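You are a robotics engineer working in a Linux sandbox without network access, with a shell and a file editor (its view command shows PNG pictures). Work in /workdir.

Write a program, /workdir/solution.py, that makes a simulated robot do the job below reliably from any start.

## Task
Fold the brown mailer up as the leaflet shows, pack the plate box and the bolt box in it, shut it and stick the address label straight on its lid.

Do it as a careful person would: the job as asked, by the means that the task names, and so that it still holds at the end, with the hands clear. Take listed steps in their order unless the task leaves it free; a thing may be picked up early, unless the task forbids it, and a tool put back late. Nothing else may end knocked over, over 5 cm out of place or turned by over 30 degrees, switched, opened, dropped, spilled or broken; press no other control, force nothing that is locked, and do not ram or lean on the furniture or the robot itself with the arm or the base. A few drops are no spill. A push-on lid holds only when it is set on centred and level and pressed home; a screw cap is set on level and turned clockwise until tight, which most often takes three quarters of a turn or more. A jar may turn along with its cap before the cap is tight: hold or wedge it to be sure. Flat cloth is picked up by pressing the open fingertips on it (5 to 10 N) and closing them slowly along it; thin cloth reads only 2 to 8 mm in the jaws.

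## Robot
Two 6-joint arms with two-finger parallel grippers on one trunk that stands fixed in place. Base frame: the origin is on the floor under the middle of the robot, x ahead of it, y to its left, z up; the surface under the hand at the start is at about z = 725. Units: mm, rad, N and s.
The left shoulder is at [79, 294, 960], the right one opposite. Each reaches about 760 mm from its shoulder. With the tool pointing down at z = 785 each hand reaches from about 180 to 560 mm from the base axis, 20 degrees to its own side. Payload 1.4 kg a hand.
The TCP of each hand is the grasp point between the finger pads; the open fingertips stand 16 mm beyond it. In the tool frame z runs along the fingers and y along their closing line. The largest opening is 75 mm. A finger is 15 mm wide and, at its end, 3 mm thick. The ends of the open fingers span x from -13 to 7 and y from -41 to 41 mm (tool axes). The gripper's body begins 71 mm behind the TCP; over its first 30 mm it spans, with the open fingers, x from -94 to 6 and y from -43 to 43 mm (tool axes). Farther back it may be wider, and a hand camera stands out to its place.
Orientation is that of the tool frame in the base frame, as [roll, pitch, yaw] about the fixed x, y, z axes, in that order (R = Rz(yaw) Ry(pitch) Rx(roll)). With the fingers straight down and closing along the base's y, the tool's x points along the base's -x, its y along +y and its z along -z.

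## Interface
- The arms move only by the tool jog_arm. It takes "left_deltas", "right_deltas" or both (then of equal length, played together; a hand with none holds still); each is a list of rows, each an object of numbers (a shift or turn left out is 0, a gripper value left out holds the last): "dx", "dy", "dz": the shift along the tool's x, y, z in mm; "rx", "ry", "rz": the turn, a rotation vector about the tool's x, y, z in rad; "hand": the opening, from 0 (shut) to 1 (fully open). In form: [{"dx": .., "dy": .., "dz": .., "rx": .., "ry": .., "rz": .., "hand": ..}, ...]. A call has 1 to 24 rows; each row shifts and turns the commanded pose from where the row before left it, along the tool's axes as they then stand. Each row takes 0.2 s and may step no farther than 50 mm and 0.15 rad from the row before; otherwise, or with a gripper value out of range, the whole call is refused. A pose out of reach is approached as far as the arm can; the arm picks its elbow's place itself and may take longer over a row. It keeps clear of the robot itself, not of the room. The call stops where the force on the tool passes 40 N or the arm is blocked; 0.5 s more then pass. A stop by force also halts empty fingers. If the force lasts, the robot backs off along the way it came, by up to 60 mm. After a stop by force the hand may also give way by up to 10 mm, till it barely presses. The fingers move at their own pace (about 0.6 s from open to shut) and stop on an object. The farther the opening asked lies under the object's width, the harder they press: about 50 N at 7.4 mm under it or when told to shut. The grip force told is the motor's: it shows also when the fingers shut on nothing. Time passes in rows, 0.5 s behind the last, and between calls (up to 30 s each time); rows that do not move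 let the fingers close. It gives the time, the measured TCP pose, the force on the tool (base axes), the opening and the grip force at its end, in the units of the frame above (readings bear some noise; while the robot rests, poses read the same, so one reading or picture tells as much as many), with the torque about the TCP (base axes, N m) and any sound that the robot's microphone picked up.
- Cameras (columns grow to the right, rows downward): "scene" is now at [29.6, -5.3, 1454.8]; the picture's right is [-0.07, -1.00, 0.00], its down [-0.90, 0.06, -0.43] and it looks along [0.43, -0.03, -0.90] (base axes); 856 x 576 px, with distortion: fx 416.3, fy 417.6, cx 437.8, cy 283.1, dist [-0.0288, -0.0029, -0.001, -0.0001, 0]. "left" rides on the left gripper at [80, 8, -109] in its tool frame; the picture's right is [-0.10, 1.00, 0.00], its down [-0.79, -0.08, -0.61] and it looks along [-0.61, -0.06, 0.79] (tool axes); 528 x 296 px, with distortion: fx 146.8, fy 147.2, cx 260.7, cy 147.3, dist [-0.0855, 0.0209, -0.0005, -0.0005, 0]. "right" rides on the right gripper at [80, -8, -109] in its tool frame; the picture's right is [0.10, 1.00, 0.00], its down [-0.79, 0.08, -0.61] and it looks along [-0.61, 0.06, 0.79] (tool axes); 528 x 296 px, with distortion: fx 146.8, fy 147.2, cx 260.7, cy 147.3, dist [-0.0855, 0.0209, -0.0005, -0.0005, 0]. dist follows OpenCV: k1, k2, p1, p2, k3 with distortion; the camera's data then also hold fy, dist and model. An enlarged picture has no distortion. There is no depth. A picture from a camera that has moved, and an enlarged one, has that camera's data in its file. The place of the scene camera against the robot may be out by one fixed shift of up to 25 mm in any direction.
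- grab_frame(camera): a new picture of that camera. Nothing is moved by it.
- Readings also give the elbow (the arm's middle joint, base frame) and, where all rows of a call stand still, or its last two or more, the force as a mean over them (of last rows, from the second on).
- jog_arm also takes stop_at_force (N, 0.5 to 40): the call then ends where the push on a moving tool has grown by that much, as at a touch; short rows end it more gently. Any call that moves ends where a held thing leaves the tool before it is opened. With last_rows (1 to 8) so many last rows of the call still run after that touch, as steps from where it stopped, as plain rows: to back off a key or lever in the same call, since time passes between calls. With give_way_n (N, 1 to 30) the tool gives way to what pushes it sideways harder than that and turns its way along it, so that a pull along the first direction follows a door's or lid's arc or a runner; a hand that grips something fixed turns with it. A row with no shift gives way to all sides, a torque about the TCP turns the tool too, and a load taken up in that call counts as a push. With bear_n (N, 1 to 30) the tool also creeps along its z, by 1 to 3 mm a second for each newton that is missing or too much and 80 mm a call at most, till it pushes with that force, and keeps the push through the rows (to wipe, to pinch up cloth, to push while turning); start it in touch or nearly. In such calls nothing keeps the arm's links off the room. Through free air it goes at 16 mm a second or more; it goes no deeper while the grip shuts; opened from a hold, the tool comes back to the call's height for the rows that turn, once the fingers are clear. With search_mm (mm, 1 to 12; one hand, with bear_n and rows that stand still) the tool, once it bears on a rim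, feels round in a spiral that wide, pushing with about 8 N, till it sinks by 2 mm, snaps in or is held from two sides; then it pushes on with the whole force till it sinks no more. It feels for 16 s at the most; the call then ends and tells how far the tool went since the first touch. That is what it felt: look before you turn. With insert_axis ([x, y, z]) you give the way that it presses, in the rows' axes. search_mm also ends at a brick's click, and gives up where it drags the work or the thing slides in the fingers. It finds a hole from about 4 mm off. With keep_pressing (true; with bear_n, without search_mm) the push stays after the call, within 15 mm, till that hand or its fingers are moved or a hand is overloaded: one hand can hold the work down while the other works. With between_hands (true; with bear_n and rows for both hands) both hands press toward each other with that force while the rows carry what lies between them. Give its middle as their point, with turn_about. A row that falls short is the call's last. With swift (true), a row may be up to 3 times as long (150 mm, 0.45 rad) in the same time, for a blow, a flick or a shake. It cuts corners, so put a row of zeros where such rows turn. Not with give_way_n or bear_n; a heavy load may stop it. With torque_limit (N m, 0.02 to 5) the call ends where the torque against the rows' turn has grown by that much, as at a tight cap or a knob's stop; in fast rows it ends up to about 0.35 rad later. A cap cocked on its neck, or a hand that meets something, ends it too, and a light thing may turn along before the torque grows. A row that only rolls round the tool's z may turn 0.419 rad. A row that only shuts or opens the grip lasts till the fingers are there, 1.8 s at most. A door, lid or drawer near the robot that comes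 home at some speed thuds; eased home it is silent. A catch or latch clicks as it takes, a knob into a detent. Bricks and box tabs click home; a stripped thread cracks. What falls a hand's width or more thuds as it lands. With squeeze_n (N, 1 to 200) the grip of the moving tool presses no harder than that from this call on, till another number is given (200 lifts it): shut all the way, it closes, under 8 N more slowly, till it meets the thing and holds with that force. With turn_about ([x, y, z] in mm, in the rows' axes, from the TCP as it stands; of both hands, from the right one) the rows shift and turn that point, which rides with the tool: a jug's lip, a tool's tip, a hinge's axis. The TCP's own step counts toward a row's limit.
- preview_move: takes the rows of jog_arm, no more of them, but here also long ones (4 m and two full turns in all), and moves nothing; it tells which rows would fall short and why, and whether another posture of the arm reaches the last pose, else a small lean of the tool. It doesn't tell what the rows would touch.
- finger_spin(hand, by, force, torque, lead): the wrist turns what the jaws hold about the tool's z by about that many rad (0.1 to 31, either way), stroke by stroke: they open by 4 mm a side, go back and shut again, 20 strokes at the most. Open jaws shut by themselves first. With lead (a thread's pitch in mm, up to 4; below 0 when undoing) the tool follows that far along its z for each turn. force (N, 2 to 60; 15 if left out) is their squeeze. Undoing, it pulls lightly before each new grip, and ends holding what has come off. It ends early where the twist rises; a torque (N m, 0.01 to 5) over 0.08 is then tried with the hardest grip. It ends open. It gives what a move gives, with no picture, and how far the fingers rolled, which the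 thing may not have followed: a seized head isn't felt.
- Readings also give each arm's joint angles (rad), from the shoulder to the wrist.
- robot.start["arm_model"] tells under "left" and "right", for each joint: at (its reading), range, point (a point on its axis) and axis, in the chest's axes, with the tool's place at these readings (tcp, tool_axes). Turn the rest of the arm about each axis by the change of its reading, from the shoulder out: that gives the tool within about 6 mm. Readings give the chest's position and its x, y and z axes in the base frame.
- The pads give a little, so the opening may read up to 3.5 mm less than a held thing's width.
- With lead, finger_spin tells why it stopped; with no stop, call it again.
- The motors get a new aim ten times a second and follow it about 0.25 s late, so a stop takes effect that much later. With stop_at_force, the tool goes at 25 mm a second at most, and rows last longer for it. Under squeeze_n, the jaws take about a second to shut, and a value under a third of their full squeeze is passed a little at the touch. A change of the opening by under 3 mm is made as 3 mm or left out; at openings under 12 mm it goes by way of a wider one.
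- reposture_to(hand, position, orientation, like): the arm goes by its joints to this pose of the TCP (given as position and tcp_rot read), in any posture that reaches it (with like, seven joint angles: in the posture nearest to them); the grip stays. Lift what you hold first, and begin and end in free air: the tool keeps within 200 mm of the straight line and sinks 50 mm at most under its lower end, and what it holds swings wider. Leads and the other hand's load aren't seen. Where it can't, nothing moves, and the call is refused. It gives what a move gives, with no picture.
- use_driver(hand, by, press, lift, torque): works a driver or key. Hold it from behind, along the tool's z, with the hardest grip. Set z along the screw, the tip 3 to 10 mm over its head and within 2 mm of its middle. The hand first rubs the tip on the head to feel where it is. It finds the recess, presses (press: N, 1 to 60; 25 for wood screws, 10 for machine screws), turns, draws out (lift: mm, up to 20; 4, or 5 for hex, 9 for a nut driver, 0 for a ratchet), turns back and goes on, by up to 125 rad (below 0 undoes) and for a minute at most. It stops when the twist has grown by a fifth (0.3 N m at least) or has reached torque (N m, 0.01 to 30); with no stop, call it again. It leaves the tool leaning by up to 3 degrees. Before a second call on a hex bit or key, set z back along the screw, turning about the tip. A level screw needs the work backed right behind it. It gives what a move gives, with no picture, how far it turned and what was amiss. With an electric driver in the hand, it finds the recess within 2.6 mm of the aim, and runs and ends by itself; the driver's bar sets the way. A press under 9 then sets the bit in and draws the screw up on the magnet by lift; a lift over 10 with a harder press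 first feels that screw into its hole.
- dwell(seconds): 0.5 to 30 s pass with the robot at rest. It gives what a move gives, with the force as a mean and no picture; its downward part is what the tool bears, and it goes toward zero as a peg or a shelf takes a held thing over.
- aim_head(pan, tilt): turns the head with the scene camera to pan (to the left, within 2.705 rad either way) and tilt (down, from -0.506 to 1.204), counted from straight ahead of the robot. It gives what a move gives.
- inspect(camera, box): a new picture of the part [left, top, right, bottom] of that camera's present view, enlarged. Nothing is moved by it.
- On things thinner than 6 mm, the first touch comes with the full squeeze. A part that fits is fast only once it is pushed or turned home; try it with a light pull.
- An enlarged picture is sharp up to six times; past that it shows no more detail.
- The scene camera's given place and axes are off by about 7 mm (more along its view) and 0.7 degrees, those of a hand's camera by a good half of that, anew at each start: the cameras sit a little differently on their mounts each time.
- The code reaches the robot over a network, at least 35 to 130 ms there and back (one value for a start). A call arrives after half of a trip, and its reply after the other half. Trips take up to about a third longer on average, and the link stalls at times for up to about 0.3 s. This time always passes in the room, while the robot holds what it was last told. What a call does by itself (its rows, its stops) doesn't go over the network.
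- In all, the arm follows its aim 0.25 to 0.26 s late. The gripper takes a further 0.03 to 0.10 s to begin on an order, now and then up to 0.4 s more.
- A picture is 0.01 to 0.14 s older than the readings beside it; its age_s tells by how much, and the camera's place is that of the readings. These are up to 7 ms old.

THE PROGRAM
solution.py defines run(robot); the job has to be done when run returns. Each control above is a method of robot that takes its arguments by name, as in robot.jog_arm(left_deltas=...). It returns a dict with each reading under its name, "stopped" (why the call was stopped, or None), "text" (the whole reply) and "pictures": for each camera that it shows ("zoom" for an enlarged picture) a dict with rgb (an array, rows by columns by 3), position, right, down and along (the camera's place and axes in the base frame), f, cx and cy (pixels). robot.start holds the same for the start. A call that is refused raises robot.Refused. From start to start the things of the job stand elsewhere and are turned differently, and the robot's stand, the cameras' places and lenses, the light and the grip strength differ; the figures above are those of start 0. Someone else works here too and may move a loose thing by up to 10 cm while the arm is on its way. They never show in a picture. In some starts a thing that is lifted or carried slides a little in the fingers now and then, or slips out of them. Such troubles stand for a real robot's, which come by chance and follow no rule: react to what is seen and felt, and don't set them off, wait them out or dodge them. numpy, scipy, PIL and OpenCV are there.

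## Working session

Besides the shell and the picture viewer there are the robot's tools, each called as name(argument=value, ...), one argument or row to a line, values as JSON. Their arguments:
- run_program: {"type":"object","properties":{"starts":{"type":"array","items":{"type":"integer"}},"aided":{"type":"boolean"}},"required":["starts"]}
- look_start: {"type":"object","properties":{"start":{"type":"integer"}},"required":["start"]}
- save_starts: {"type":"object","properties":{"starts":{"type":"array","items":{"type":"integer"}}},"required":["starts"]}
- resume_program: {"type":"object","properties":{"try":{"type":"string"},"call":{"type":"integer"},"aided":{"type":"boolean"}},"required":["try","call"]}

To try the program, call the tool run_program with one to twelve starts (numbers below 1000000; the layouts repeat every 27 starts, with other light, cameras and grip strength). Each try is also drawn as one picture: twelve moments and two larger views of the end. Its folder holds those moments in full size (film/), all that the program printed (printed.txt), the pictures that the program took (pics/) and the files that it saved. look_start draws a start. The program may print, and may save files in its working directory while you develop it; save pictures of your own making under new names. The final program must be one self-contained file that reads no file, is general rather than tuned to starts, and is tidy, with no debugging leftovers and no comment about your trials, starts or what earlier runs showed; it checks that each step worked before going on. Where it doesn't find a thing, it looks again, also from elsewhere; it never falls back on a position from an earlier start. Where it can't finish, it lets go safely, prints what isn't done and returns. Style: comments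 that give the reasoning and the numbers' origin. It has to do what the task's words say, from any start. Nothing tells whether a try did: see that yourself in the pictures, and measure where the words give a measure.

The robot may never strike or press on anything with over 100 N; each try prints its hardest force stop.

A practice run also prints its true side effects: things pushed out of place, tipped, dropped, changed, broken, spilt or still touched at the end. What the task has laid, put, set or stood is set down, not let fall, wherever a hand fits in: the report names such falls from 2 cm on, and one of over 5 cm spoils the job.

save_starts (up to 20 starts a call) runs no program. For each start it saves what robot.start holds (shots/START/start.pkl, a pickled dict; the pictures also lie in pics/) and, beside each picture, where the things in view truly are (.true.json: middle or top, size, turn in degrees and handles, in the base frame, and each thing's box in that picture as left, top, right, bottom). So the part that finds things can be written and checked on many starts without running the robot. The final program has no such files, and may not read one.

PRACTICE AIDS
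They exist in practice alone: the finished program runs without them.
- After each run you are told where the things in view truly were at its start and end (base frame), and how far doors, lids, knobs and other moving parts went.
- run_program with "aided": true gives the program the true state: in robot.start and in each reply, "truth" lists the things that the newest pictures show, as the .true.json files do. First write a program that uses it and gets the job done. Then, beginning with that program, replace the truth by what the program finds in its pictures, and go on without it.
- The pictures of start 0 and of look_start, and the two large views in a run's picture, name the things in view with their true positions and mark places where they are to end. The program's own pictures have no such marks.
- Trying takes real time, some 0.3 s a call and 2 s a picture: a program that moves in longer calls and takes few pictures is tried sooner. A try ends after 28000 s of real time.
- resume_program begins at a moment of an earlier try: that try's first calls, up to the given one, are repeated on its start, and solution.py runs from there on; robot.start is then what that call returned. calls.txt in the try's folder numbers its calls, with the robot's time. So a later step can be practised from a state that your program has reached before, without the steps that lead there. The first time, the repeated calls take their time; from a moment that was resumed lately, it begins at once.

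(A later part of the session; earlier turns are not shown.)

```bash
cd /workdir && cat src/p_pack.py src/q_shut.py src/r_label.py
```

```text
    # ------------------------------------------------------------ packing

    def remember(self, name, block):
        """Notes where a thing is. What lies in or on the mailer is in nothing's way."""
        self.blocks[name] = block
        self.things.pop(name, None)
        if not self.contains(block):
            self.things[name] = block.points()
            if name == "label":
                self.things["feeder"] = Block(block(0, FEEDER_BEHIND, -FEEDER[2] / 2), block.R, FEEDER).points()

    def contains(self, block):
        return (np.abs(self.mailer.local(block.centre)[:2]) < (100, 60)).all()

    def sight(self, names):
        """Looks for the named things with the scene camera. Gives those that it does not show."""
        missing, card = [], Card(self.mailer, self.angles)
        view = self.view("scene", hidden_by=card) if names else None
        for name in names:
            block = locate_thing(view, name, self.table + FEEDER[2] * (name == "label"))
            if block is None:
                missing.append(name)
                continue
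            if self.contains(block):
                # There it lies on the mailer's floor or lid, and so elsewhere on the same line of sight.
                z = self.table + (LABEL_SPOT[2] if name == "label" else CARD + block.size[2] / 2)
                block = Block(view.on_level(view.project(block.centre), z)[0], block.R, block.size)
            block, matched, _ = fit_block(self.view("scene", block.points(), card), name, block, (5, 5, 0, 0, 0, 3), (6, 4, 3, 2, 2))
            if name not in self.blocks or np.linalg.norm(block.centre - self.blocks[name].centre) > 4:
                self.note(f"sight {name} {block.centre} {block.yaw:.1f} share {matched:.2f} local {self.mailer.local(block.centre)} {wrap(2 * (block.yaw - self.mailer.yaw)) / 2:.1f}")
            self.remember(name, block)
        return missing

    def survey(self, names):
        """Finds the named things, moving the arms out of the camera's way as need be."""
        for aside in (400, 120, 560):
            for hand in {"right" if name == "label" else "left" for name in names} - {self.holding}:
                self.travel(hand, self.home(hand, aside))
            names = self.sight(names)
            if not names:
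                return
        raise GiveUp(f"the {names[0]} is not to be seen")

    def shove(self, name, shift):
        """Draws a box along by a fingertip on its top."""
        block = self.blocks[name]
        cloud, top = self.things.pop(name, None), block(0, 0, block.size[2] / 2)
        tree, parts = self.obstacles(), np.linspace(0, 1, int(np.linalg.norm(shift) / 25) + 2)
        way = lambda R, parts: [Aim(top + part * shift, R, 0, at=fingertip(R, UP, -2)) for part in parts]

        def room(R):
            aims = way(R, (0, 1))
            aims += [aims[0].moved(45 * UP), aims[1].moved(30 * UP)]
            return min(100 * self.reach("left", aims), self.clearance("left", aims, tree).min() + 8, 20) - 15 * R[2, 2]
        aims = way(max(ATTITUDES[ATTITUDES[:, 2, 2] < -0.6], key=room), parts)
        self.note(f"shove {name} {shift} room {room(aims[0].R):.0f}")
        if cloud is not None:
            self.things[name] = cloud
        self.travel("left", aims[0].moved(45 * UP))
        self.draw({"left": aims})
        self.remember(name, Block(block.centre + shift, block.R, block.size))

    def fetch(self, name):
        """Draws a box that cannot be gripped where it lies to a free place, about 400 mm from the arm's foot."""
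        cloud, centre = self.things.pop(name), self.blocks[name].centre
        tree, self.things[name] = self.obstacles(), cloud

        def worth(shift):
            free = [min(tree.query(cloud[::3] + part * shift)[0].min(), 60) for part in (0.1, 0.3, 0.5, 0.7, 1)]
            off = abs(np.linalg.norm((centre + shift - self.rig.arms["left"].foot)[:2]) - 400)
            return 10 * min(*free, 15) + 2 * free[-1] - off - 5 * max(self.edge + 15 - cloud[:, 0].min() - shift[0], 0)
        self.shove(name, max((length * vec(cos(a), sin(a), 0) for length in (50, 90, 130) for a in range(0, 360, 20)), key=worth))

    def choose_grip(self, name):
        """The left hand's grip (an aim in the box's own axes) and the box's turn in the mailer that leave
        most room, and the room that the grip has on the table."""
        block, best, cloud = self.blocks[name], (-np.inf,), self.things.pop(name)
        tree, way = self.obstacles(), lowering(name)
        for lean, end, along in itertools.product(range(-40, 41, 10), (0, 180), (-20, -10, 0, 10, 20)):
            grip = box_grip(name, lean, end, along)
            picks = [grip.placed(block).moved(up * UP) for up in (0, 60)]
            room = min(self.clearance("left", picks, tree, table=False).min(), 100 * self.reach("left", picks))
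            for flip in (0, 180):
                puts = [grip.placed(Block(place.centre, place.R @ yawed(flip), place.size)).moved(0, block.size[1] + 4) for place in way]
                rooms = room, self.room("left", puts, ("lid", "tuck", "left wing", "right wing")), 4 * self.room("left", puts, PANELS) + 20
                score = sum(min(r, 25) + 4 * min(r - 10, 0) for r in rooms) - 0.2 * abs(along) - 0.15 * abs(lean)
                if score > best[0]:
                    best = score, grip, yawed(flip), room, rooms, (lean, end, along, flip)
        self.note("grip", name, best[5], np.array(best[4]))
        self.things[name] = cloud
        return best[1:4]

    def pick(self, name):
        """Grips the box where it lies. Gives it as a block in the tool's frame, and its turn in the mailer."""
        rig, fetched = self.rig, 0
        for _ in range(6):
            self.survey([name])
            if self.contains(self.blocks[name]):
                raise Blocked(f"the {name} is in the mailer")
            block, (grip, flip, room) = self.blocks[name], self.choose_grip(name)
            if room < 8 - 4 * fetched:
                self.fetch(name)
                fetched += 1
                continue
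            self.travel("left", grip.placed(block).moved(50 * UP))
            mend = rig.settle("left", grip.placed(block).moved(50 * UP))
            view = self.view("left")
            seen, matched, _ = fit_block(view, name, block, (8, 8, 0, 0, 0, 4))
            self.note(f"hover {(seen.centre - block.centre) * 10} {seen.yaw - block.yaw:.1f} share {matched:.2f}")
            self.seen_block(view, seen)
            # Otherwise it has been moved since the scene camera saw it.
            if matched > 0.7:
                break
        else:
            raise Blocked(f"the {name} cannot be gripped")
        rig.go({"left": [mend(grip.placed(seen).moved(up * UP)) for up in (20, 0)]}, step=10)
        rig.go({"left": [rig.aims["left"].moved(0, 0)] * 6}, squeeze_n=20)
        self.trace("gripped", "left")
        p, R = rig.pose("left")
        held = Block((seen.centre - p) @ R * (1, 0, 1), grip.R.T, seen.size)
        self.check_grip(held)
        del self.things[name]
        return held, flip

    def check_grip(self, held):
        # The pads give, so the opening reads up to 3.5 mm less than the box's width (task sheet).
        if abs(self.rig.opening("left") - held.size[1] + 1) > 5:
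            raise Blocked("the box is not between the fingers")

    def put_in(self, name, held, flip):
        rig, way = self.rig, lowering(name)
        carrying = lambda place: Aim(place.centre, place.R @ flip @ held.R.T, 0, at=held.centre)
        rig.go({"left": rig.aims["left"].moved(30 * UP)}, step=10)
        self.check_grip(held)
        self.carry("left", held, carrying(way[0]).moved(15 * UP))
        self.check_grip(held)
        # It may have slid and turned between the fingers.
        p, R = rig.pose("left")
        view = self.view("left")
        seen, matched, _ = fit_block(view, name, Block(p + R @ held.centre, R @ held.R, held.size), (12, 1, 4, 1, 6, 1), (20, 12, 8, 5, 3, 2, 2))
        self.note(f"held {held.centre * 10} {(seen.centre - p) @ R * 10} {np.degrees(rotvec(held.R.T @ R.T @ seen.R))} share {matched:.2f}")
        self.seen_block(view, seen)
        if matched > 0.7:
            held = Block((held.centre + ((seen.centre - p) @ R - held.centre) * 0.8) * (1, 0, 1), R.T @ seen.R, held.size)
        aims = [carrying(place).placed(self.mailer) for place in way]
        mend = rig.settle("left", aims[1])
        rig.go({"left": [mend(aim) for aim in aims[2:]]}, step=5)
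        self.check_grip(held)
        self.trace(f"down {self.mailer.local(rig.tip('left', held.centre))}", "left")
        rig.go({"left": [rig.aims["left"].moved(0, held.size[1] + 6)] * 3}, squeeze_n=200)
        last = rig.aims["left"]
        rig.go({"left": [last.moved(25 * last.R @ held.R[:, 2]), mend(aims[0]).moved(0, last.opening)]}, step=10)
        self.packed.add(name)

    def pack(self, name):
        rig, way = self.rig, lowering(name)
        self.arrange(*[{"left": [box_grip(name, lean, end, 0).placed(place) for place in way[::2]]} for lean in (-20, 0, 20) for end in (0, 180)])
        if self.contains(self.blocks[name]):
            self.hold_front()
            self.shove(name, self.mailer(way[-1].centre * (1, 1.2, 0)) - self.blocks[name](0, 0, 0) * (1 - UP) - self.table * UP)
            self.packed.add(name)
            return
        self.release()
        held, flip = self.pick(name)
        origin = rig.aims["left"]
        try:
            self.put_in(name, held, flip)
        except Blocked:
            # A box that is still in the hand goes back to where it lay.
            if abs(rig.opening("left") - held.size[1] + 1) < 4:
                rig.go({"left": rig.here("left").moved(50 * UP)}, step=10)
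                self.carry("left", held, origin.moved(30 * UP).placed(self.mailer.inverse()))
                rig.go({"left": origin}, step=8)
            raise

    def stowed(self, name):
        """Whether the box lies in the mailer, clear of where wings, tuck and second box have to go."""
        if self.sight([name]) or self.dry:
            # The walls may hide it; then it counts that it was let go inside.
            return name in self.packed
        points = self.mailer.local(self.blocks[name].points())
        return np.abs(points[:, 0]).max() < 94 and points[:, 1].max() < 66 and points[:, 1].min() > (5 if name == "plate box" else -54)

    def carry(self, hand, held, goal):
        self.rig.arms[hand].load = np.array([(*p, 5) for p in held.points(20)])
        try:
            self.approach(hand, goal)
        finally:
            self.rig.arms[hand].load = np.zeros((0, 4))

    def seen_block(self, view, block):
        pass

    # ------------------------------------------------------------ shutting

    def hold_front(self):
        """The right hand pinches the front wall and presses it down."""
        if self.holding:
            return
        grip = front_grip()
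        self.approach("right", grip.moved(55 * UP))
        self.play("right", [grip], step=12)
        self.play("right", [grip.moved(0, 0)] * 4, squeeze_n=30)
        self.rig.go({"right": self.rig.here("right").moved(0, 0, -14 * UP)}, step=8, squeeze_n=200)
        self.holding = "right"

    def fold_wing(self, hand):
        rig = self.rig
        self.arrange(WingFold(hand, self.angles).work)
        self.release()
        move = WingFold(hand, self.angles)
        grip = lambda *a: move.grip(*a).placed(self.mailer)
        self.approach(hand, move.grip(move.first, 40, 55))
        mend = rig.settle(hand, grip(move.first, 40))
        rig.go({hand: [mend(grip(move.first))] * 3}, squeeze_n=200)
        self.trace("pinched", hand)
        rig.go({hand: [mend(grip(a)) for a in np.linspace(move.first, move.over, 20)]}, swing=0.14)
        rig.wait(5)
        self.trace("over", hand)
        rig.go({hand: [grip(a) for a in np.linspace(move.over, 88, 8)] + [grip(88, 36)] * 2 + [grip(88, 36, 55)]}, swing=0.14)
        self.angles[f"{hand} wing"] = 86

    def fold_tuck(self):
        self.hold_front()
        move = TuckFold(self.angles)
        self.travel("left", move.entry[0].placed(self.mailer))
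        self.play("left", move.entry[1:], step=15)
        self.play("left", move.arc[:1] * 3, squeeze_n=200)
        self.trace("pinched", "left")
        self.play("left", move.arc, step=30, swing=0.09)
        self.rig.wait(7)
        self.trace("over", "left")
        self.play("left", move.forward, step=20)
        self.rig.wait(3)
        self.play("left", move.out, step=15)
        self.angles = {**self.angles, "lid": -2, "tuck": 68}

    def fold_lid(self):
        self.hold_front()
        move = LidFold(dict(self.angles))
        self.travel("left", move.entry.placed(self.mailer))
        self.play("left", move.bend, step=10)
        self.angles.update({"lid": 10, "tuck": move.BENT})
        self.trace("bent", "left")
        self.release()
        self.track("left", move.carry, 3, step=12)
        self.trace("carried", "left")
        self.play("left", move.roll, swing=0.08)
        self.trace("rolled", "left")
        self.track("left", move.press, step=8)
        self.play("left", [move.pressing(90, 90, 62, force) for force in (8, 8, 14, 14)])
        self.rig.wait(5)
        self.trace(f"pressed {self.mailer.local(self.rig.tip('left', self.rig.aims['left'].at))}", "left")
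        self.angles.update({"lid": 90, "tuck": 90})
        self.let_go("left", 110)

    def trace(self, tag, hand):
        pass

    # ------------------------------------------------------------ labelling

    def label_grips(self):
        """The right hand's best grips on the label where it lies."""
        feeder, options = Frame(self.blocks["label"].centre, self.blocks["label"].yaw), []
        tree = cKDTree(np.vstack([cloud for name, cloud in self.things.items() if name != "label"]))
        for corner, lean, flip in itertools.product((1, -1), range(-45, 46, 15), (0, 180)):
            grip = LabelGrip(corner, lean, flip)
            aims = [a.placed(feeder) for a in (*grip.hooking(), *grip.peeling())]
            room = min(100 * self.reach("right", aims), self.clearance("right", aims, tree).min() + 16)
            # A corner from which the label would not peel comes last.
            options.append((min(room, 15) - 0.05 * abs(lean - 20 * corner) - 6 * self.peels.count(corner), grip))
        options.sort(key=lambda option: -option[0])
        self.note("label grips", *[f"{s:.0f}:{g.corner}/{g.lean}/{g.flip}" for s, g in options[:6]])
        return [grip for score, grip in options[:5] if score > options[0][0] - 5]

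    def take_label(self, grip):
        rig, hand, block = self.rig, "right", self.blocks["label"]
        feeder = Frame(block.centre, block.yaw)
        hover, *hook = grip.hooking()
        self.travel(hand, hover.placed(feeder))
        mend = rig.settle(hand, hover.placed(feeder))
        view = self.view(hand)
        seen, matched, whole = fit_block(view, "label", block, (8, 8, 2, 0, 0, 4))
        self.note(f"hover {(seen.centre - block.centre) * 10} {seen.yaw - block.yaw:.1f} share {matched:.2f} {whole:.2f}")
        self.seen_block(view, seen)
        if matched < 0.7:
            raise Blocked("the label has been moved")
        feeder = Frame(seen.centre, seen.yaw)
        self.peels.append(grip.corner)
        rig.go({hand: [mend(a.placed(feeder)) for a in hook]}, step=5)
        self.trace("hooked", hand)
        rig.go({hand: [mend(grip.pinching(PEEL, w).placed(feeder)) for w in np.r_[np.linspace(hover.opening, 0, 8), 0, 0]]}, squeeze_n=200)
        self.trace("pinched", hand)
        for aim in grip.peeling():
            rig.go({hand: mend(aim.placed(feeder))}, step=4)
            # A label that holds on keeps the soft arm back.
            self.note(f"peel lag {feeder.local(rig.tip(hand, aim.at)) - aim.point}")
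            if np.linalg.norm(rig.tip(hand, aim.at) - feeder(aim.point)) > 22:
                rig.go({hand: [mend(grip.pinching(PEEL, w).placed(feeder)) for w in (0, 20, 20)]}, step=6)
                raise Blocked("the label does not peel")
        self.trace("peeled", hand)
        del self.things["label"]

    def dab(self, points, force):
        """Presses on each of the points (mailer frame) with a shut fingertip of the left hand. It draws
        towards the front as it does so: a push the other way lets the tuck jump out."""
        rig, options = self.rig, [[Aim(p, R, 0, at=fingertip(R, UP, -2)).placed(self.mailer) for p in points] for R in ATTITUDES if R[2, 2] < -0.85]
        aims = max(options, key=lambda aims: min(self.reach("left", [a.moved(up * UP) for a in aims for up in (0, 50)]), 0.3) - 0.3 * aims[0].R[2, 2])
        self.approach("left", aims[0].moved(35 * UP).placed(self.mailer.inverse()))
        mend, push = rig.settle("left", aims[0].moved(15 * UP)), self.mailer.R @ vec(0, -2.5, -force)
        for aim in map(mend, aims):
            rig.go({"left": [aim.moved(12 * UP), aim, aim.moved(0, force=-6 * UP)] + [aim.moved(0, force=push)] * 3 + [aim, aim.moved(12 * UP)]}, step=10)
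        self.let_go("left", 35)

    def lay_label(self, grip):
        rig, hand, spot = self.rig, "right", Frame(self.mailer(LABEL_SPOT), self.mailer.yaw)
        hover, *lay = [a.placed(spot) for a in grip.laying()]
        held = grip.held()
        self.carry(hand, held, grip.laying()[0].moved(LABEL_SPOT + 25 * UP))
        mend = rig.settle(hand, hover)
        p, R = rig.pose(hand)
        block = Block(p + R @ held.centre, R @ held.R, held.size)
        view = self.view("scene", block.points())
        seen, matched, whole = fit_block(view, "label", block, (8, 8, 1, 2, 2, 8))
        self.note(f"held {(seen.centre - block.centre) @ block.R * 10} {np.degrees(rotvec(block.R.T @ seen.R)) * 10} share {matched:.2f} {whole:.2f}")
        self.seen_block(view, seen)
        if whole < 0.3:
            if not self.sight(["label"]) and np.linalg.norm(self.blocks["label"].centre - block.centre) > 100:
                raise Blocked("the label is not in the hand")
            seen = block
        # Slide and turn the hand in the label's plane till the label lies as planned.
        slip = Frame((seen.centre - block.centre) @ block.R * (1 - UP), np.degrees(rotvec(block.R.T @ seen.R))[2])
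        undo = Frame(-slip.origin @ slip.R, -slip.yaw)
        aims = [mend(a.placed(undo).placed(spot)) for a in grip.laying() + [grip.pinching(SLOPE, 20)]]
        rig.go({hand: aims[0]})
        self.trace("hover", hand)
        rig.go({hand: aims[1:5]}, step=4)
        self.trace("laid", hand)
        rig.go({hand: [aims[-1]] * 3})
        self.trace("open", hand)
        rig.go({hand: [aims[-1].moved(a.point - aims[4].point) for a in aims[5:7]]}, step=5)
        self.trace("away", hand)

    def stick_label(self):
        self.survey(["label"])
        grips = self.label_grips()
        grip = grips[self.arrange(*[grip.work for grip in grips])]
        self.take_label(grip)
        self.lay_label(grip)

    def labelled(self):
        self.survey(["label"])
        return self.contains(self.blocks["label"])
```

```bash
cd /workdir && cat devlayer.py whole.py exp.py build.sh sub.py; cat dry.py
```

```text
# ================= development layer =================
import os, sys, json, pickle, time
sys.path.insert(0, '/workdir')
import dev
from dev import log
np.set_printoptions(precision=0, suppress=True, linewidth=200)
Job.dry = 'DRY' in os.environ
TRUTH = {}
SHORT = {'front wall': 'front', 'back wall': 'back', 'outer wall': 'outer', 'wall top': 'top', 'inner wall': 'inner', 'lid wing': 'wing', 'tuck flap': 'tuck'}
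def pname(n):
    n = n.replace('brown mailer ', '')
    for a, b in SHORT.items(): n = n.replace(a, b)
    return n
def sname(n): return pname(n).replace('left ', 'L').replace('right ', 'R').replace('front ear', 'fe').replace('back ear', 'be')
class Counted:
    def __init__(s, robot): s._r = robot; s.n = 0; s.start = robot.start; s.Refused = robot.Refused; s.take(robot.start)
    def take(s, r):
        for t in r.get('truth') or []: TRUTH[t['name']] = t
        if r.get('truth'): LAST[0] = r['truth']
        if 'zoom' in (r.get('pictures') or {}): PICS[0] = r['pictures']['zoom']
    def __getattr__(s, k):
        f = getattr(s._r, k)
        def g(*a, **kw):
            r = f(*a, **kw); s.n += 1; s.take(r); return r
        return g
VERB = [0]; SEEN = {}
def vlog(*a):
    with open('verbose.txt', 'a') as f: print(re.sub(r' +', ' ', ' '.join(map(str, a)).replace('. ', ' ').replace('.]', ']').replace('[ ', '[')), file=f)
def log(*a): dev.log(*a); vlog(*a)
def moved():
    out = [f"{sname(n)}={t['now']:.0f}" for n, t in sorted(TRUTH.items()) if 'now' in t and abs(t['now'] - SEEN.get(n, 0)) > 1.5 and not SEEN.update({n: t['now']})]
    t = TRUTH.get('brown mailer')
    if t:
        v = np.r_[t['centre'], 2 * t['yaw']]
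        if np.abs(v - SEEN.get('m', 0)).max() > 2.5: SEEN['m'] = v; out.append(f"M{np.array(t['centre'])}{t['yaw']:.0f}")
    return '| ' + ' '.join(out) if out else ''
_jog = Rig.jog
def jog(s, **kw):
    _jog(s, **kw); r = s.reading
    extra = [l for l in r['text'].split('\n') if l and not l.startswith(('left_', 'right_', 'chest', 'time', 'head', 'left joints', 'right joints'))]
    extra = [e for e in extra if not e.startswith('stops so far')]
    if extra: log(f"{r['time_s']:.0f}s", *[e[:200] for e in extra])
Rig.jog = jog
_go = Rig.go
def go(s, paths, **kw):
    ln = sys._getframe(1); ln = ln.f_back if ln.f_code.co_name in ('play', 'touch', 'press') else ln
    where = f"{ln.f_code.co_name}:{ln.f_lineno}"
    if Job.dry:
        for h, path in paths.items():
            path = path if isinstance(path, list) else [path]
            m = s.margin(h, *stack(path)).min()
            cm = [s.arms[h].command(a) for a in path]
            mc = s.margin(h, np.array([c[0] for c in cm]), np.array([c[1] for c in cm])).min()
            g = min(gap(arm_balls(s.arms[h], *c, a.opening or 0), arm_balls(s.arms[OTHER[h]], *s.commanded[OTHER[h]], s.opening(OTHER[h]))) for a, c in zip(path, cm)) if h == list(paths)[0] else 99
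            if min(m, mc) < 0.08 or g < 15: log('WARN', where, h, f'margin {m:.2f} cmd {mc:.2f} gap {g:.0f}')
    if Job.dry and JOB.mailer is not None and ln.f_code.co_name != 'travel':
        for h, path in paths.items():
            if h == JOB.holding: continue
            path = path if isinstance(path, list) else [path]
            for a in path:
                c, r = s.balls(h, a, a.opening if a.opening is not None else s.opening(h)); far = np.linalg.norm(c - a.point, axis=1) > 50
                for n, cloud in JOB.things.items():
                    d = (cKDTree(cloud).query(c)[0] - r).min()
                    if d < 10: log('NEAR', where, h, n, f'{d:.0f}', JOB.mailer.local(a.point))
                for n in PANELS:
                    d = (cKDTree(JOB.mailer(card_points(JOB.angles, [n]))).query(c[far])[0] - r[far]).min()
                    if d < 6: log('NEAR', where, h, n, f'{d:.0f}', JOB.mailer.local(a.point))
    _go(s, paths, **kw)
    if not Job.dry and JOB.mailer is not None:
        vlog(f"{s.reading['time_s']:.0f}s {where}", *[f"{h[0]} e{JOB.mailer.R.T @ (s.tip(h, s.aims[h].at) - s.aims[h].point)} F{JOB.mailer.R.T @ s.force(h)} w{s.opening(h):.0f}/{s.reading[h + '_gripper_force']:.0f}" + (f" lag{s.commanded[h][0] - s.read(h)[0]}{np.degrees(rotvec(s.commanded[h][1] @ s.read(h)[1].T))} q{np.degrees(s.reading[h + '_joint angles'])}" if VERB[0] > 1 else '') for h in HANDS if h in paths or h == JOB.holding], moved())
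Rig.go = go
def note(s, *t): log('  ', *t)
Job.note = note
STRIP = []; DEC = [0]; ONLY = ['']
def addstrip(rgb, tag):
    im = cv2.resize(np.ascontiguousarray(rgb[:, :, ::-1]), (480, 323), interpolation=cv2.INTER_AREA)
    im = (255 * (im / 255.) ** 0.7).astype('uint8'); cv2.putText(im, f'{len(STRIP)} {tag}', (5, 22), 0, 0.7, (0, 255, 255), 2); STRIP.append(im)
    k = (len(STRIP) - 1) // 12 * 12; L = STRIP[k:]; L = L + [im * 0] * (-len(L) % 4)
    cv2.imwrite(f'strip{k // 12}.jpg', np.vstack([np.hstack(L[i:i + 4]) for i in range(0, len(L), 4)]))
def snap(s, tag='', at=(0, 0, 50), half=120, cam='scene', box=None):
    if s.dry: return
    if cam == 'scene':
        if not hasattr(s, '_scene'): s._scene = s.robot.grab_frame(camera='scene')['pictures']['scene']
        u, v = dev.project(s._scene, s.mailer(*at))[0]; hv = half * 576 / 856
        u = np.clip(u, half, 856 - half); v = np.clip(v, hv, 575 - hv); box = [u - half, v - hv, u + half, v + hv]
    r = s.robot.inspect(camera=cam, box=[int(b) for b in box]) if box is not None else s.robot.grab_frame(camera=cam)
    addstrip(r['pictures']['zoom' if box is not None else cam]['rgb'], tag); tr = r.get('truth') or []
    log(f"SNAP {len(STRIP) - 1} {s.rig.reading['time_s']:.0f}s {tag}:", *sorted(f"{sname(t['name'])}={t['now']:.{DEC[0]}f}" for t in tr if 'now' in t and abs(t['now']) > 1.5 and re.search(ONLY[0], t['name'])),
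        *[f"| {t['centre']} yaw {t['yaw']:.0f} tilt {t['tilt']}" for t in tr if t['name'] == 'brown mailer'],
        *[f"| {t['name'][:5]} {Frame(TRUTH['brown mailer']['centre'], TRUTH['brown mailer']['yaw']).local(t['centre'])} {wrap(2 * (t['yaw'] - TRUTH['brown mailer']['yaw'])) / 2:.1f} t{t.get('tilt')}" for t in tr if t['name'] in WATCH])
WATCH = []
Job.snap = snap
def block(centre, yaw, size):
    g = np.meshgrid(*[np.linspace(-a / 2, a / 2, int(a / 12) + 2) for a in size])
    return Frame(centre, yaw)(np.stack(g, -1).reshape(-1, 3))
def true_look(s, fresh=True):
    if s.dry and s.mailer is not None: return
    if fresh and not s.dry: s.robot.grab_frame(camera='scene')
    t = TRUTH['brown mailer']; s.mailer = Frame([*t['centre'][:2], 725.], t['yaw'])
    for k in ('plate box', 'bolt box'):
        if k in TRUTH: t = TRUTH[k]; s.things[k] = block(t['centre'], t['yaw'], t['size'])
    if 'address label' in TRUTH and 'feeder' not in s.things:
        t = TRUTH['address label']; f = Frame([*t['centre'][:2], 762], t['yaw'])
        s.things['feeder'] = np.vstack([block(f(0, 46, 0), f.yaw, (120, 118, 75)), block(f(0, 0, 38), f.yaw, (90, 75, 1))])
    for n, t in TRUTH.items():
        if 'now' in t: s.angles[pname(n)] = t['now']
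def shift(job, hand, spot, goal, n=8):
    a = job.mailer
    job.slide(hand, spot, [Frame(a.origin + (goal.origin - a.origin) * t, a.yaw + wrap(goal.yaw - a.yaw) * t) for t in np.linspace(0, 1, n)[1:]])
def begin(robot, state=None):
    global JOB
    robot = Counted(robot); robot.start = dict(robot.start)
    if 'arm_model' not in robot.start: robot.start['arm_model'] = pickle.load(open('/workdir/shots/0/start.pkl', 'rb'))['arm_model']
    if 'scene' not in robot.start.get('pictures', {}) or 'left' not in robot.start['pictures']: robot.start['pictures'] = pickle.load(open('/workdir/shots/0/start.pkl', 'rb'))['pictures']
    JOB = job = Job(robot); job.base_calls = 0; job.gauge = None
    if state:
        d = pickle.load(open(state, 'rb'))
        job.rig.commanded = d['cmd']; job.rig.aims = {h: Aim(*a) for h, a in d['aims'].items()}; job.mailer = Frame(*d['mailer']); job.angles = d['angles']; job.things = d['things']; job.blocks = {k: Block(*v) for k, v in d.get('blocks', {}).items()}; job.base_calls = d['n']; job.holding = d.get('holding'); job.edge = d.get('edge', 0); job.packed = d.get('packed', set()); job.peels = []
        for h, e in d.get('errors', {}).items(): job.rig.arms[h].errors = e
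        job.scene_error = d.get('scene_error', job.scene_error); job.scene = d.get('scene', job.scene); job.rig.mounts = d.get('mounts', job.rig.mounts); job.gauge = d.get('gauge')
        for k, v in d['truth'].items(): TRUTH.setdefault(k, v)
        if Job.dry: robot._r.set(d['cmd'], d['open'])
    return job
def mark(job, name, quiet=False):
    n = job.base_calls + job.robot.n
    pickle.dump(dict(cmd=job.rig.commanded, aims={h: (a.point, a.R, a.opening, a.force, a.at) for h, a in job.rig.aims.items()}, mailer=(job.mailer.origin, job.mailer.yaw),
                     angles=job.angles, things=job.things, blocks={k: (b.centre, b.R, b.size) for k, b in job.blocks.items()}, n=n, holding=job.holding, edge=job.edge, packed=job.packed, errors={h: job.rig.arms[h].errors for h in HANDS}, scene_error=job.scene_error, scene=job.scene, mounts=job.rig.mounts, gauge=job.gauge, truth=TRUTH, open={h: job.rig.opening(h) for h in HANDS}), open(f'{name}.pkl', 'wb'))
    open('marks.txt', 'a').write(f'{name} {n}\n')
def overlay(job, view, card, tag=''):
    im = np.ascontiguousarray(view.rgb.astype('uint8')); k = 960 / im.shape[1]; im = cv2.resize(im, None, fx=k, fy=k, interpolation=cv2.INTER_CUBIC)
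    keep, points, pixels, normals, on = card.rim(view)
    for p, o in zip(pixels, on): cv2.circle(im, tuple(np.round(((p + .5) * k - .5) * 8).astype(int)), 12, (0, 0, 255) if o else (255, 0, 0), -1, cv2.LINE_AA, 3)
    addstrip(im, tag)
LOOKS = [0]
def shown(job, view, card, doubts):
    T = {pname(t['name']): t['now'] for t in LAST[0] if 'now' in t}
    if SHOW[0] > 1 or (SHOW[0] and doubts): overlay(job, view, card, job.what)
    log('      true/seen', *[f"{sname(n)}={T[n]:.0f}/{card.angles[n]:.0f}{'!' if abs(T[n] - card.angles[n]) > 9 else ''}" for n in sorted(T) if abs(T[n] - job.told.get(n, 0)) > 2.5 or abs(T[n] - card.angles[n]) > 9],
        *[f"| err {card.frame.origin[:2] - t['centre'][:2]} {wrap(card.frame.yaw - t['yaw']):.1f}" for t in LAST[0] if t['name'] == 'brown mailer'])
    job.told = {**job.told, **T}; LOOKS[0] += 1
    pickle.dump(dict(png=cv2.imencode('.png', PICS[0]['rgb'])[1], pic={k: v for k, v in PICS[0].items() if k != 'rgb'}, balls=view.balls, error=job.scene_error, mailer=(job.mailer.origin, job.mailer.yaw),
                     prior=job.angles, doubts=doubts, truth=T, what=job.what, place=[(t['centre'], t['yaw']) for t in LAST[0] if t['name'] == 'brown mailer']), open(f'look{LOOKS[0]:02d}.pkl', 'wb'))
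Job.told = {}; Job.what = ''; PICS = [None]
def begun(job, what, count):
    job.what = re.sub('^the | is not| does not', '', what)[:22]
    log(f"== {job.rig.reading['time_s']:.0f}s {job.what}{' RETRY' * bool(count)}")
    if not count and not job.dry: mark(job, re.sub(' ', '_', job.what), quiet=True)
Job.begun = begun
SHOW = [1]; LAST = [[]]
Job.shown = shown
_look = Job.look
Job.look = lambda s, *a, **k: 1.0 if s.dry else _look(s, *a, **k)
def true_things(job):
    m, a = job.mailer, dict(job.angles); job.mailer = None; true_look(job, False)
    if m is not None: job.mailer, job.angles = m, a
def tr(job, tag, hand='left', cam=True):
    r = job.rig.reading
    tag = f"{tag} w{r[hand + '_gripper_width']:.0f} F{job.mailer.R.T @ job.rig.force(hand)}"
    if cam: job.snap(tag, cam=hand, box=[170, 90, 360, 218])
    else: job.snap(tag)

TRACE = [1]
Job.trace = lambda job, tag, hand: tr(job, tag, hand, TRACE[0] == 2) if TRACE[0] else None
if Job.dry:
    _pose = Rig.pose
    Rig.pose = lambda s, h: (s.aims[h].tcp, s.aims[h].R) if hasattr(s, 'aims') else _pose(s, h)
def home(job): job.park()
def guarded(f):
    def run(robot):
        if Job.dry: return f(robot)
        t0 = time.time()
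        try: f(robot)
        except Exception as e:
            import traceback
            log('CRASH', repr(e)[:200], *[f'{t.name}:{t.lineno}' for t in traceback.extract_tb(e.__traceback__)][1:])
            try: JOB.snap('crash')
            except Exception: pass
        log(f'END real {time.time() - t0:.0f}s cpu {time.process_time():.0f}s sim {JOB.rig.reading["time_s"]:.0f}s calls {JOB.robot.n}')
    return run

def seen_block(job, view, block):
    if not SHOW[0] or job.dry: return
    im = np.ascontiguousarray(view.rgb.astype('uint8')); k = 960 / im.shape[1]; im = cv2.resize(im, None, fx=k, fy=k, interpolation=cv2.INTER_CUBIC)
    for p in block.rim(view)[1]: cv2.circle(im, tuple(np.round(((p + .5) * k - .5) * 8).astype(int)), 12, (255, 0, 0), -1, cv2.LINE_AA, 3)
    addstrip(im, 'block')
Job.seen_block = seen_block
if Job.dry:
    fit_block = lambda view, name, block, *a: (block, 1.0, 1.0)
    def dry_sight(job, names):
        for n in names:
            t = TRUTH['address label' if n == 'label' else n]
            if n not in job.blocks: job.remember(n, Block(t['centre'], yawed(t['yaw']), SIZES[n]))
            if n == 'label' and n not in job.things: job.remember(n, Block(job.mailer(LABEL_SPOT), job.mailer.R, SIZES[n]))
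        return []
    Job.sight = dry_sight
    def dry_find(job):
        t = TRUTH['brown mailer']; job.mailer = Frame([*t['centre'][:2], 725.], t['yaw'])
    Job.find_mailer = dry_find
    Job.calibrate = lambda job, seed: True
    _edge = locate_edge
    def locate_leaflet(view, z):
        e = _edge(view, z); f = TRUTH['address label']['centre']; y1 = np.clip(f[1] + 250, -150, 50)
        P = np.array([(e + 440, y, z + h) for y in np.arange(y1 - 420, y1, 10) for h in (0, 40, 80)] + [(x, y1, z + h) for x in np.arange(e + 440, 900, 10) for h in (0, 40, 80)])
        return P[cKDTree(JOB.mailer(card_points({}))).query(P)[0] > 25]
@guarded
def run(robot):
    job = begin(robot); TRACE[0] = 0; WATCH[:] = ['plate box', 'bolt box', 'address label']
    job.get_ready()
    job.fold_walls()
    for hand in HANDS: job.fold_side(hand)
    job.pack_boxes()
    job.shut()
    job.label()
    job.snap('done')
@guarded
def run(robot):
    job = begin(robot, '/workdir/runs/115_start22/front_wall_come_off_th.pkl'); TRACE[0] = 0
    rig = job.rig
    rig.commanded = {h: rig.read(h) for h in HANDS}; rig.aims = {h: rig.here(h) for h in HANDS}; job.holding = 'right'
    job.snap('after stop', at=(0, 0, 120), half=200)
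    job.snap('r', cam='right'); job.snap('l', cam='left')
    log('gap', gap(rig.balls('left', rig.here('left')), rig.balls('right', rig.here('right'))))
    for h in HANDS: log(h, rig.reading[h + '_joint angles'], job.mailer.local(rig.tip(h)))
    r = robot.preview_move(left_deltas=[{'dz': -10}]); log(r['text'][:600], list(r))
    rig.adrift = False
    job.recover()
    e = lambda: log(*[f"{h} {rig.read(h)[0] - rig.commanded[h][0]} {np.degrees(rotvec(rig.read(h)[1] @ rig.commanded[h][1].T)) * 10}" for h in HANDS], rig.reading['time_s'])
    e()
    for h in HANDS:
        before = rig.read(h); rig.reset(h); log('reset moved', (rig.read(h)[0] - before[0]) * 10, rig.reading['text'][:100]); e()
    for h in HANDS: job.travel(h, Aim(job.mailer(SIDE[h] * 150, 0, 100), pointing(0, 20, 180), 0))
    e(); job.park(); e()
    job.hold('right', BASE, lambda x, y: abs(x - 60))
    log(rig.force('right')); e()
    rig.reset('left'); e(); log(rig.force('right'))
    job.travel('left', Aim(job.mailer(-200, 0, 100), pointing(0, 20, 180), 0)); e(); log(rig.force('right'))
    job.let_go('right'); job.park(); e()
#!/bin/bash
# ./build.sh exp.py : core + dev layer + experiment -> solution.py
cd /workdir; cat src/[a-y]_*.py > core.py
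if [ -n "$1" ]; then cat core.py devlayer.py $1 > solution.py; else cat core.py src/z_*.py > solution.py; fi
def sub(f,a,b,n=1):
    f='/workdir/src/'+f if '/' not in f and not f.startswith(('dev','dry','exp')) else f
    s=open(f).read(); assert a in s,(f,a[:60]); assert n==0 or s.count(a)==1,('multi',f,a[:60]); open(f,'w').write(s.replace(a,b))
import sys,glob,runpy,os,time
sys.path.insert(0,'/workdir')
from dev import *
class Fake:
    class Refused(Exception): pass
    def __init__(s,n):
        s.start=pickle.load(open(f'/workdir/shots/{n}/start.pkl','rb'))
        T={t['name']:t for f in glob.glob(f'/workdir/shots/{n}/pics/*.true.json') for t in json.load(open(f))['things']}
        s.start['truth']=list(T.values()); s.r=dict(s.start); s.r.pop('truth')
        s.c={h:pose(s.r,h) for h in('left','right')}; s.n=0; s.r['text']=''; s.rows=0
    def set(s,c,w):
        s.c=dict(c)
        for h in w: s.r[h+'_gripper_width']=w[h]
    def jog_arm(s,**kw):
        s.n+=1
        for h in s.c:
            for i,w in enumerate(kw.get(h+'_deltas',[])):
                p,R=s.c[h]; d=A([w.get(a,0) for a in('dx','dy','dz')]); v=A([w.get(a,0) for a in('rx','ry','rz')])
                assert np.linalg.norm(d)<=50 and np.linalg.norm(v)<=.15
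                s.c[h]=p+R@d,R@rot(v); s.r['time_s']+=.2
                if 'hand' in w: s.r[h+'_gripper_width']=75*w['hand']
            p=s.c[h][0].copy(); s.r[h+'_position']=list(p); s.r[h+'_tcp_rot']=list(Ro.from_matrix(s.c[h][1]).as_euler('xyz'))
        s.r['time_s']+=.6
        s.sq=kw.get('squeeze_n',getattr(s,'sq',0))
        if s.sq==20: s.r['left_gripper_width']=47
        return dict(s.r)
    def grab_frame(s,camera): return dict(pictures=s.start['pictures'])
    def inspect(s,camera,box): return dict(s.r,pictures={'zoom':s.start['pictures'][camera]})
    def dwell(s,seconds): s.r['time_s']+=seconds; return dict(s.r)
    def aim_head(s,**k): return dict(s.r)
D='/workdir/tmp/dry'+sys.argv[1]; os.makedirs(D,exist_ok=True); os.chdir(D); os.system('rm -f *'); os.environ['DRY']='1'
f=Fake(int(sys.argv[1])); t=time.time()
try: runpy.run_path(os.environ.get('SOL','/workdir/solution.py'))['run'](f); print('dry ok',f.n,'calls',round(f.r['time_s']),'s; cpu',round(time.time()-t,1))
finally:
    import re
    pat=sys.argv[2] if len(sys.argv)>2 else 'WARN|holder|attempt [0-9][0-9]'; near={}
    for l in open('log.txt'):
        if not re.search(pat,l): continue
        m=re.match(r'NEAR (\w+):(\d+) (\w+) (.*?) (-?\d+) \[',l)
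        if m: k=(m[1],m[3],m[4]); near[k]=min(near.get(k,(99,0)),(int(m[5]),int(m[2])))
        else: print(l.rstrip()[:170])
    for k,v in near.items(): print('NEAR',*k,*v)
```

```bash
cd /workdir && cat prysum.py | head -30; python3 prysum.py 115 | cut -c1-170 | head -70; grep -h "held thing left" runs/115_*/log.txt | cut -c1-140 | head -20
```

```text
import sys,glob,re
for d in sorted(glob.glob(f'runs/{sys.argv[1]}_*')):
    L=open(d+'/verbose.txt').read().split('\n'); what=''; out=[]
    P=[(i,l) for i,l in enumerate(L) if ' pry:' in l or l.startswith('==') or 'true/seen' in l]
    cur=''
    for i,l in P:
        if l.startswith('=='):
            if 'come off' in l: out.append('\n  '+' '.join(l.split()[2:4])+':')
            what=l; continue
        if 'come off' not in what or 'true/seen' in l: continue
        m=re.findall(r'([lr]) e(\[[^]]*\]) F(\[[^]]*\]) w(\d+)/(\d+)',l)
        m=[x for x in m if not(x[3] in('61','62') and x[4]=='0' and float(x[2][1:-1].split()[2])<19)] or m
        t=l.split('|')[1] if '|' in l else ''
        out.append((m[0],t,int(re.search(r'pry:(\d+)',l)[1])))
    s=d.split('/')[1]; prev=None
    for o in out:
        if isinstance(o,str): s+=o; prev=None; continue
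        (h,e,F,w,g),t,ln=o
        if prev!=f'{w}/{g}' and int(w)<74 or t: s+=f' {w}/{g}{t}'
        if prev and int(w)==75 and not prev.startswith('75'): s+=' ;'
        prev=f'{w}/{g}'
    print(s)
115_start0
  left side: 72/7 66/0 ; 66/0 73/0 ;
  left side: 69/8 67/8 Linner=15 Ltop=13 74/0 Linner=-1 Ltop=1 ; 73/7 67/0 73/0 ;
  left side: 70/7 65/0 ; 67/10 62/10 Linner=46 Ltop=3 73/0 Linner=18 Ltop=2 ;
  right side: 73/7 69/0 ; 71/8 64/0 73/0 ;
  right side: 70/8 68/10 Rinner=15 Rtop=13 74/0 Rinner=-0 Rtop=1 ; 73/7 66/0 73/0 ;
  right side: 72/8 66/0 ; 73/8 66/0 73/0 ;
  right side: 73/8 69/0 ; 73/7 66/0 73/0 ;
115_start10
  left side: 68/10 66/11 Linner=15 Ltop=12 74/0 Linner=-1 Ltop=1 ; 73/8 63/0 ;
  left side: 67/8 63/9 Linner=19 Ltop=8 74/0 Linner=3 Ltop=0 ; 69/9 62/8 Linner=44 Ltop=6 74/0 Linner=17 Ltop=1 ;
  right side: 73/8 67/0 ; 67/0 ;
  right side: 73/8 67/0 ; 68/8 60/0 Rinner=19 73/0
  front wall: 68/10 65/3 front=28 74/0 front=8 ; 72/9 64/0 front=58 73/0 front=25
  lid come: 73/0 64/8 61/4 Lwing=29 71/0 Lwing=8 72/0 65/11 56/6 Lwing=54 71/0 Lwing=24 72/0
115_start14
  left side: 67/8 66/9 Linner=14 Ltop=12 74/0 Linner=-1 Ltop=1 68/8 62/6 Linner=39 Ltop=7 74/0 Linner=14 Ltop=1 ;
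  right side: 62/12 62/11 ; 71/8 69/8 Rinner=15 Rtop=13 74/0 Rinner=-0 Rtop=1 ; 71/10 62/2 Rinner=37 Rtop=10 73/0 Rinner=12 Rtop=1 ;
  front wall: 67/8 65/9 front=28 74/0 front=7 ; 71/8 62/0 front=25 73/0
  lid come: 72/0 63/8 60/5 Lwing=29 72/0 Lwing=8 73/0 62/9 53/0 Lwing=55 71/0 Lwing=24 72/0
115_start17
  left side: 68/8 65/10 Linner=14 Ltop=12 74/0 Linner=-1 Ltop=1 ; 67/8 60/6 Linner=44 73/0 Linner=17
  right side: 70/7 67/8 Rinner=14 Rtop=12 74/0 Rinner=-0 Rtop=1 73/8 66/0 ;
  right side: 71/7 67/0 ; 71/8 61/0 73/0
  front wall: 71/9 67/11 front=29 74/0 front=8 ; 68/14 61/5 front=54 73/0 front=23
  lid come: 72/0 62/11 60/8 Rwing=29 72/0 Rwing=8 73/0 65/7 57/0 Rwing=25 72/0 73/0
115_start19
  left side: 73/8 68/0 ; 70/8 64/0 73/0
  left side: 68/8 66/9 Linner=15 Ltop=13 74/0 Linner=-0 Ltop=1 ; 66/14 62/9 Linner=42 Ltop=5 73/0 Linner=16 Ltop=1 ;
  right side: 73/8 68/0 68/12 62/7 Rinner=41 Rtop=6 73/0 Rinner=15 Rtop=1 ;
  front wall: 70/11 68/11 front=27 74/0 front=8 ; 68/8 59/0 front=22 73/0
  lid come: 73/0 60/8 58/7 Lwing=27 72/0 Lwing=7 73/0 66/7 58/0 Lwing=58 71/0 Lwing=25 72/0
115_start22
  left side: 66/11 65/9 Linner=15 Ltop=12 74/0 Linner=-1 Ltop=1 ; 66/11 62/7 Linner=40 Ltop=6 74/0 Linner=16 Ltop=1 ;
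  right side: 66/11 64/7 Rinner=14 Rtop=11 74/0 Rinner=-0 Rtop=1 ; 66/11 62/8 Rinner=39 Rtop=6 74/0 Rinner=14 Rtop=1 ;
  front wall: 66/10 63/0 ; 70/8 63/0 front=10 ;
  front wall: 66/9 64/7 front=37 74/0 front=12 ; 66/9
  lid come: 72/0 61/9 58/2 Rwing=29 61/0 Rwing=8 72/0 61/0 73/0 72/0 63/10 61/0 Rwing=53 61/0 Rwing=23
115_start25
  left side: 66/12 65/8 Linner=14 Ltop=12 74/0 Linner=-1 Ltop=1 ; 67/8 62/10 Linner=42 Ltop=4 73/0 Linner=16 Ltop=1 ;
  right side: 66/9 64/10 Rinner=15 Rtop=12 74/0 Rinner=0 Rtop=0 ; 67/8 63/9 Rinner=41 Rtop=7 73/0 Rinner=15 Rtop=2 ;
  front wall: 66/8 64/10 front=26 74/0 front=7 68/10 59/3 front=51 73/0 front=21
  lid come: 72/0 61/11 58/3 Lwing=29 71/0 Lwing=8 72/0 62/8 53/7 Lwing=55 71/0 Lwing=26 72/0
115_start3
  left side: 67/10 65/8 Linner=15 Ltop=13 74/0 Linner=-1 Ltop=1 ; 66/12 62/7 Linner=43 Ltop=5 73/0 Linner=17 Ltop=1 ;
  right side: 63/9 62/14 Rinner=18 Rtop=8 74/0 Rinner=3 Rtop=0 ; 72/10 64/4 Rinner=42 Rtop=9 74/0 Rinner=16 Rtop=1 ;
  front wall: 62/9 ; 71/8 67/0 ; 67/10 59/0 ;
  front wall: 57/7 56/10 ; 66/9 65/9 front=26 74/0 front=6 ; 66/7 59/3 front=49 73/0 front=19 ;
  lid come: 72/0 64/9 60/3 Lwing=30 72/0 Lwing=9 73/0 63/10 55/0 Lwing=58 71/0 Lwing=26 73/0
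363s stopped in row 11 (right hand): the held thing left the tool; the commanded pose is now the measured one
1081s stopped in row 4 (right hand): the held thing left the tool; the commanded pose is now the measured one
1174s stopped in row 3 (left hand): the held thing left the tool; the commanded pose is now the measured one
1096s stopped in row 6 (left hand): the held thing left the tool; the commanded pose is now the measured one
1252s stopped in row 5 (left hand): the held thing left the tool; the commanded pose is now the measured one
407s stopped in row 9 (left hand): the held thing left the tool; the commanded pose is now the measured one
1076s stopped in row 4 (right hand): the held thing left the tool; the commanded pose is now the measured one
1081s stopped in row 4 (right hand): the held thing left the tool; the commanded pose is now the measured one
1102s stopped in row 6 (right hand): the held thing left the tool; the commanded pose is now the measured one
864s stopped in row 9 (left hand): the held thing left the tool; the commanded pose is now the measured one
998s stopped in row 8 (right hand): the held thing left the tool; the commanded pose is now the measured one
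999s stopped in row 2 (right hand): the held thing left the tool; the commanded pose is now the measured one
1017s stopped in row 5 (right hand): the held thing left the tool; the commanded pose is now the measured one
1231s stopped in row 9 (left hand): the held thing left the tool; the commanded pose is now the measured one
1361s stopped in row 4 (right hand): the held thing left the tool; the commanded pose is now the measured one
1366s stopped in row 5 (right hand): the held thing left the tool; the commanded pose is now the measured one
1385s stopped in row 4 (right hand): the held thing left the tool; the commanded pose is now the measured one
```

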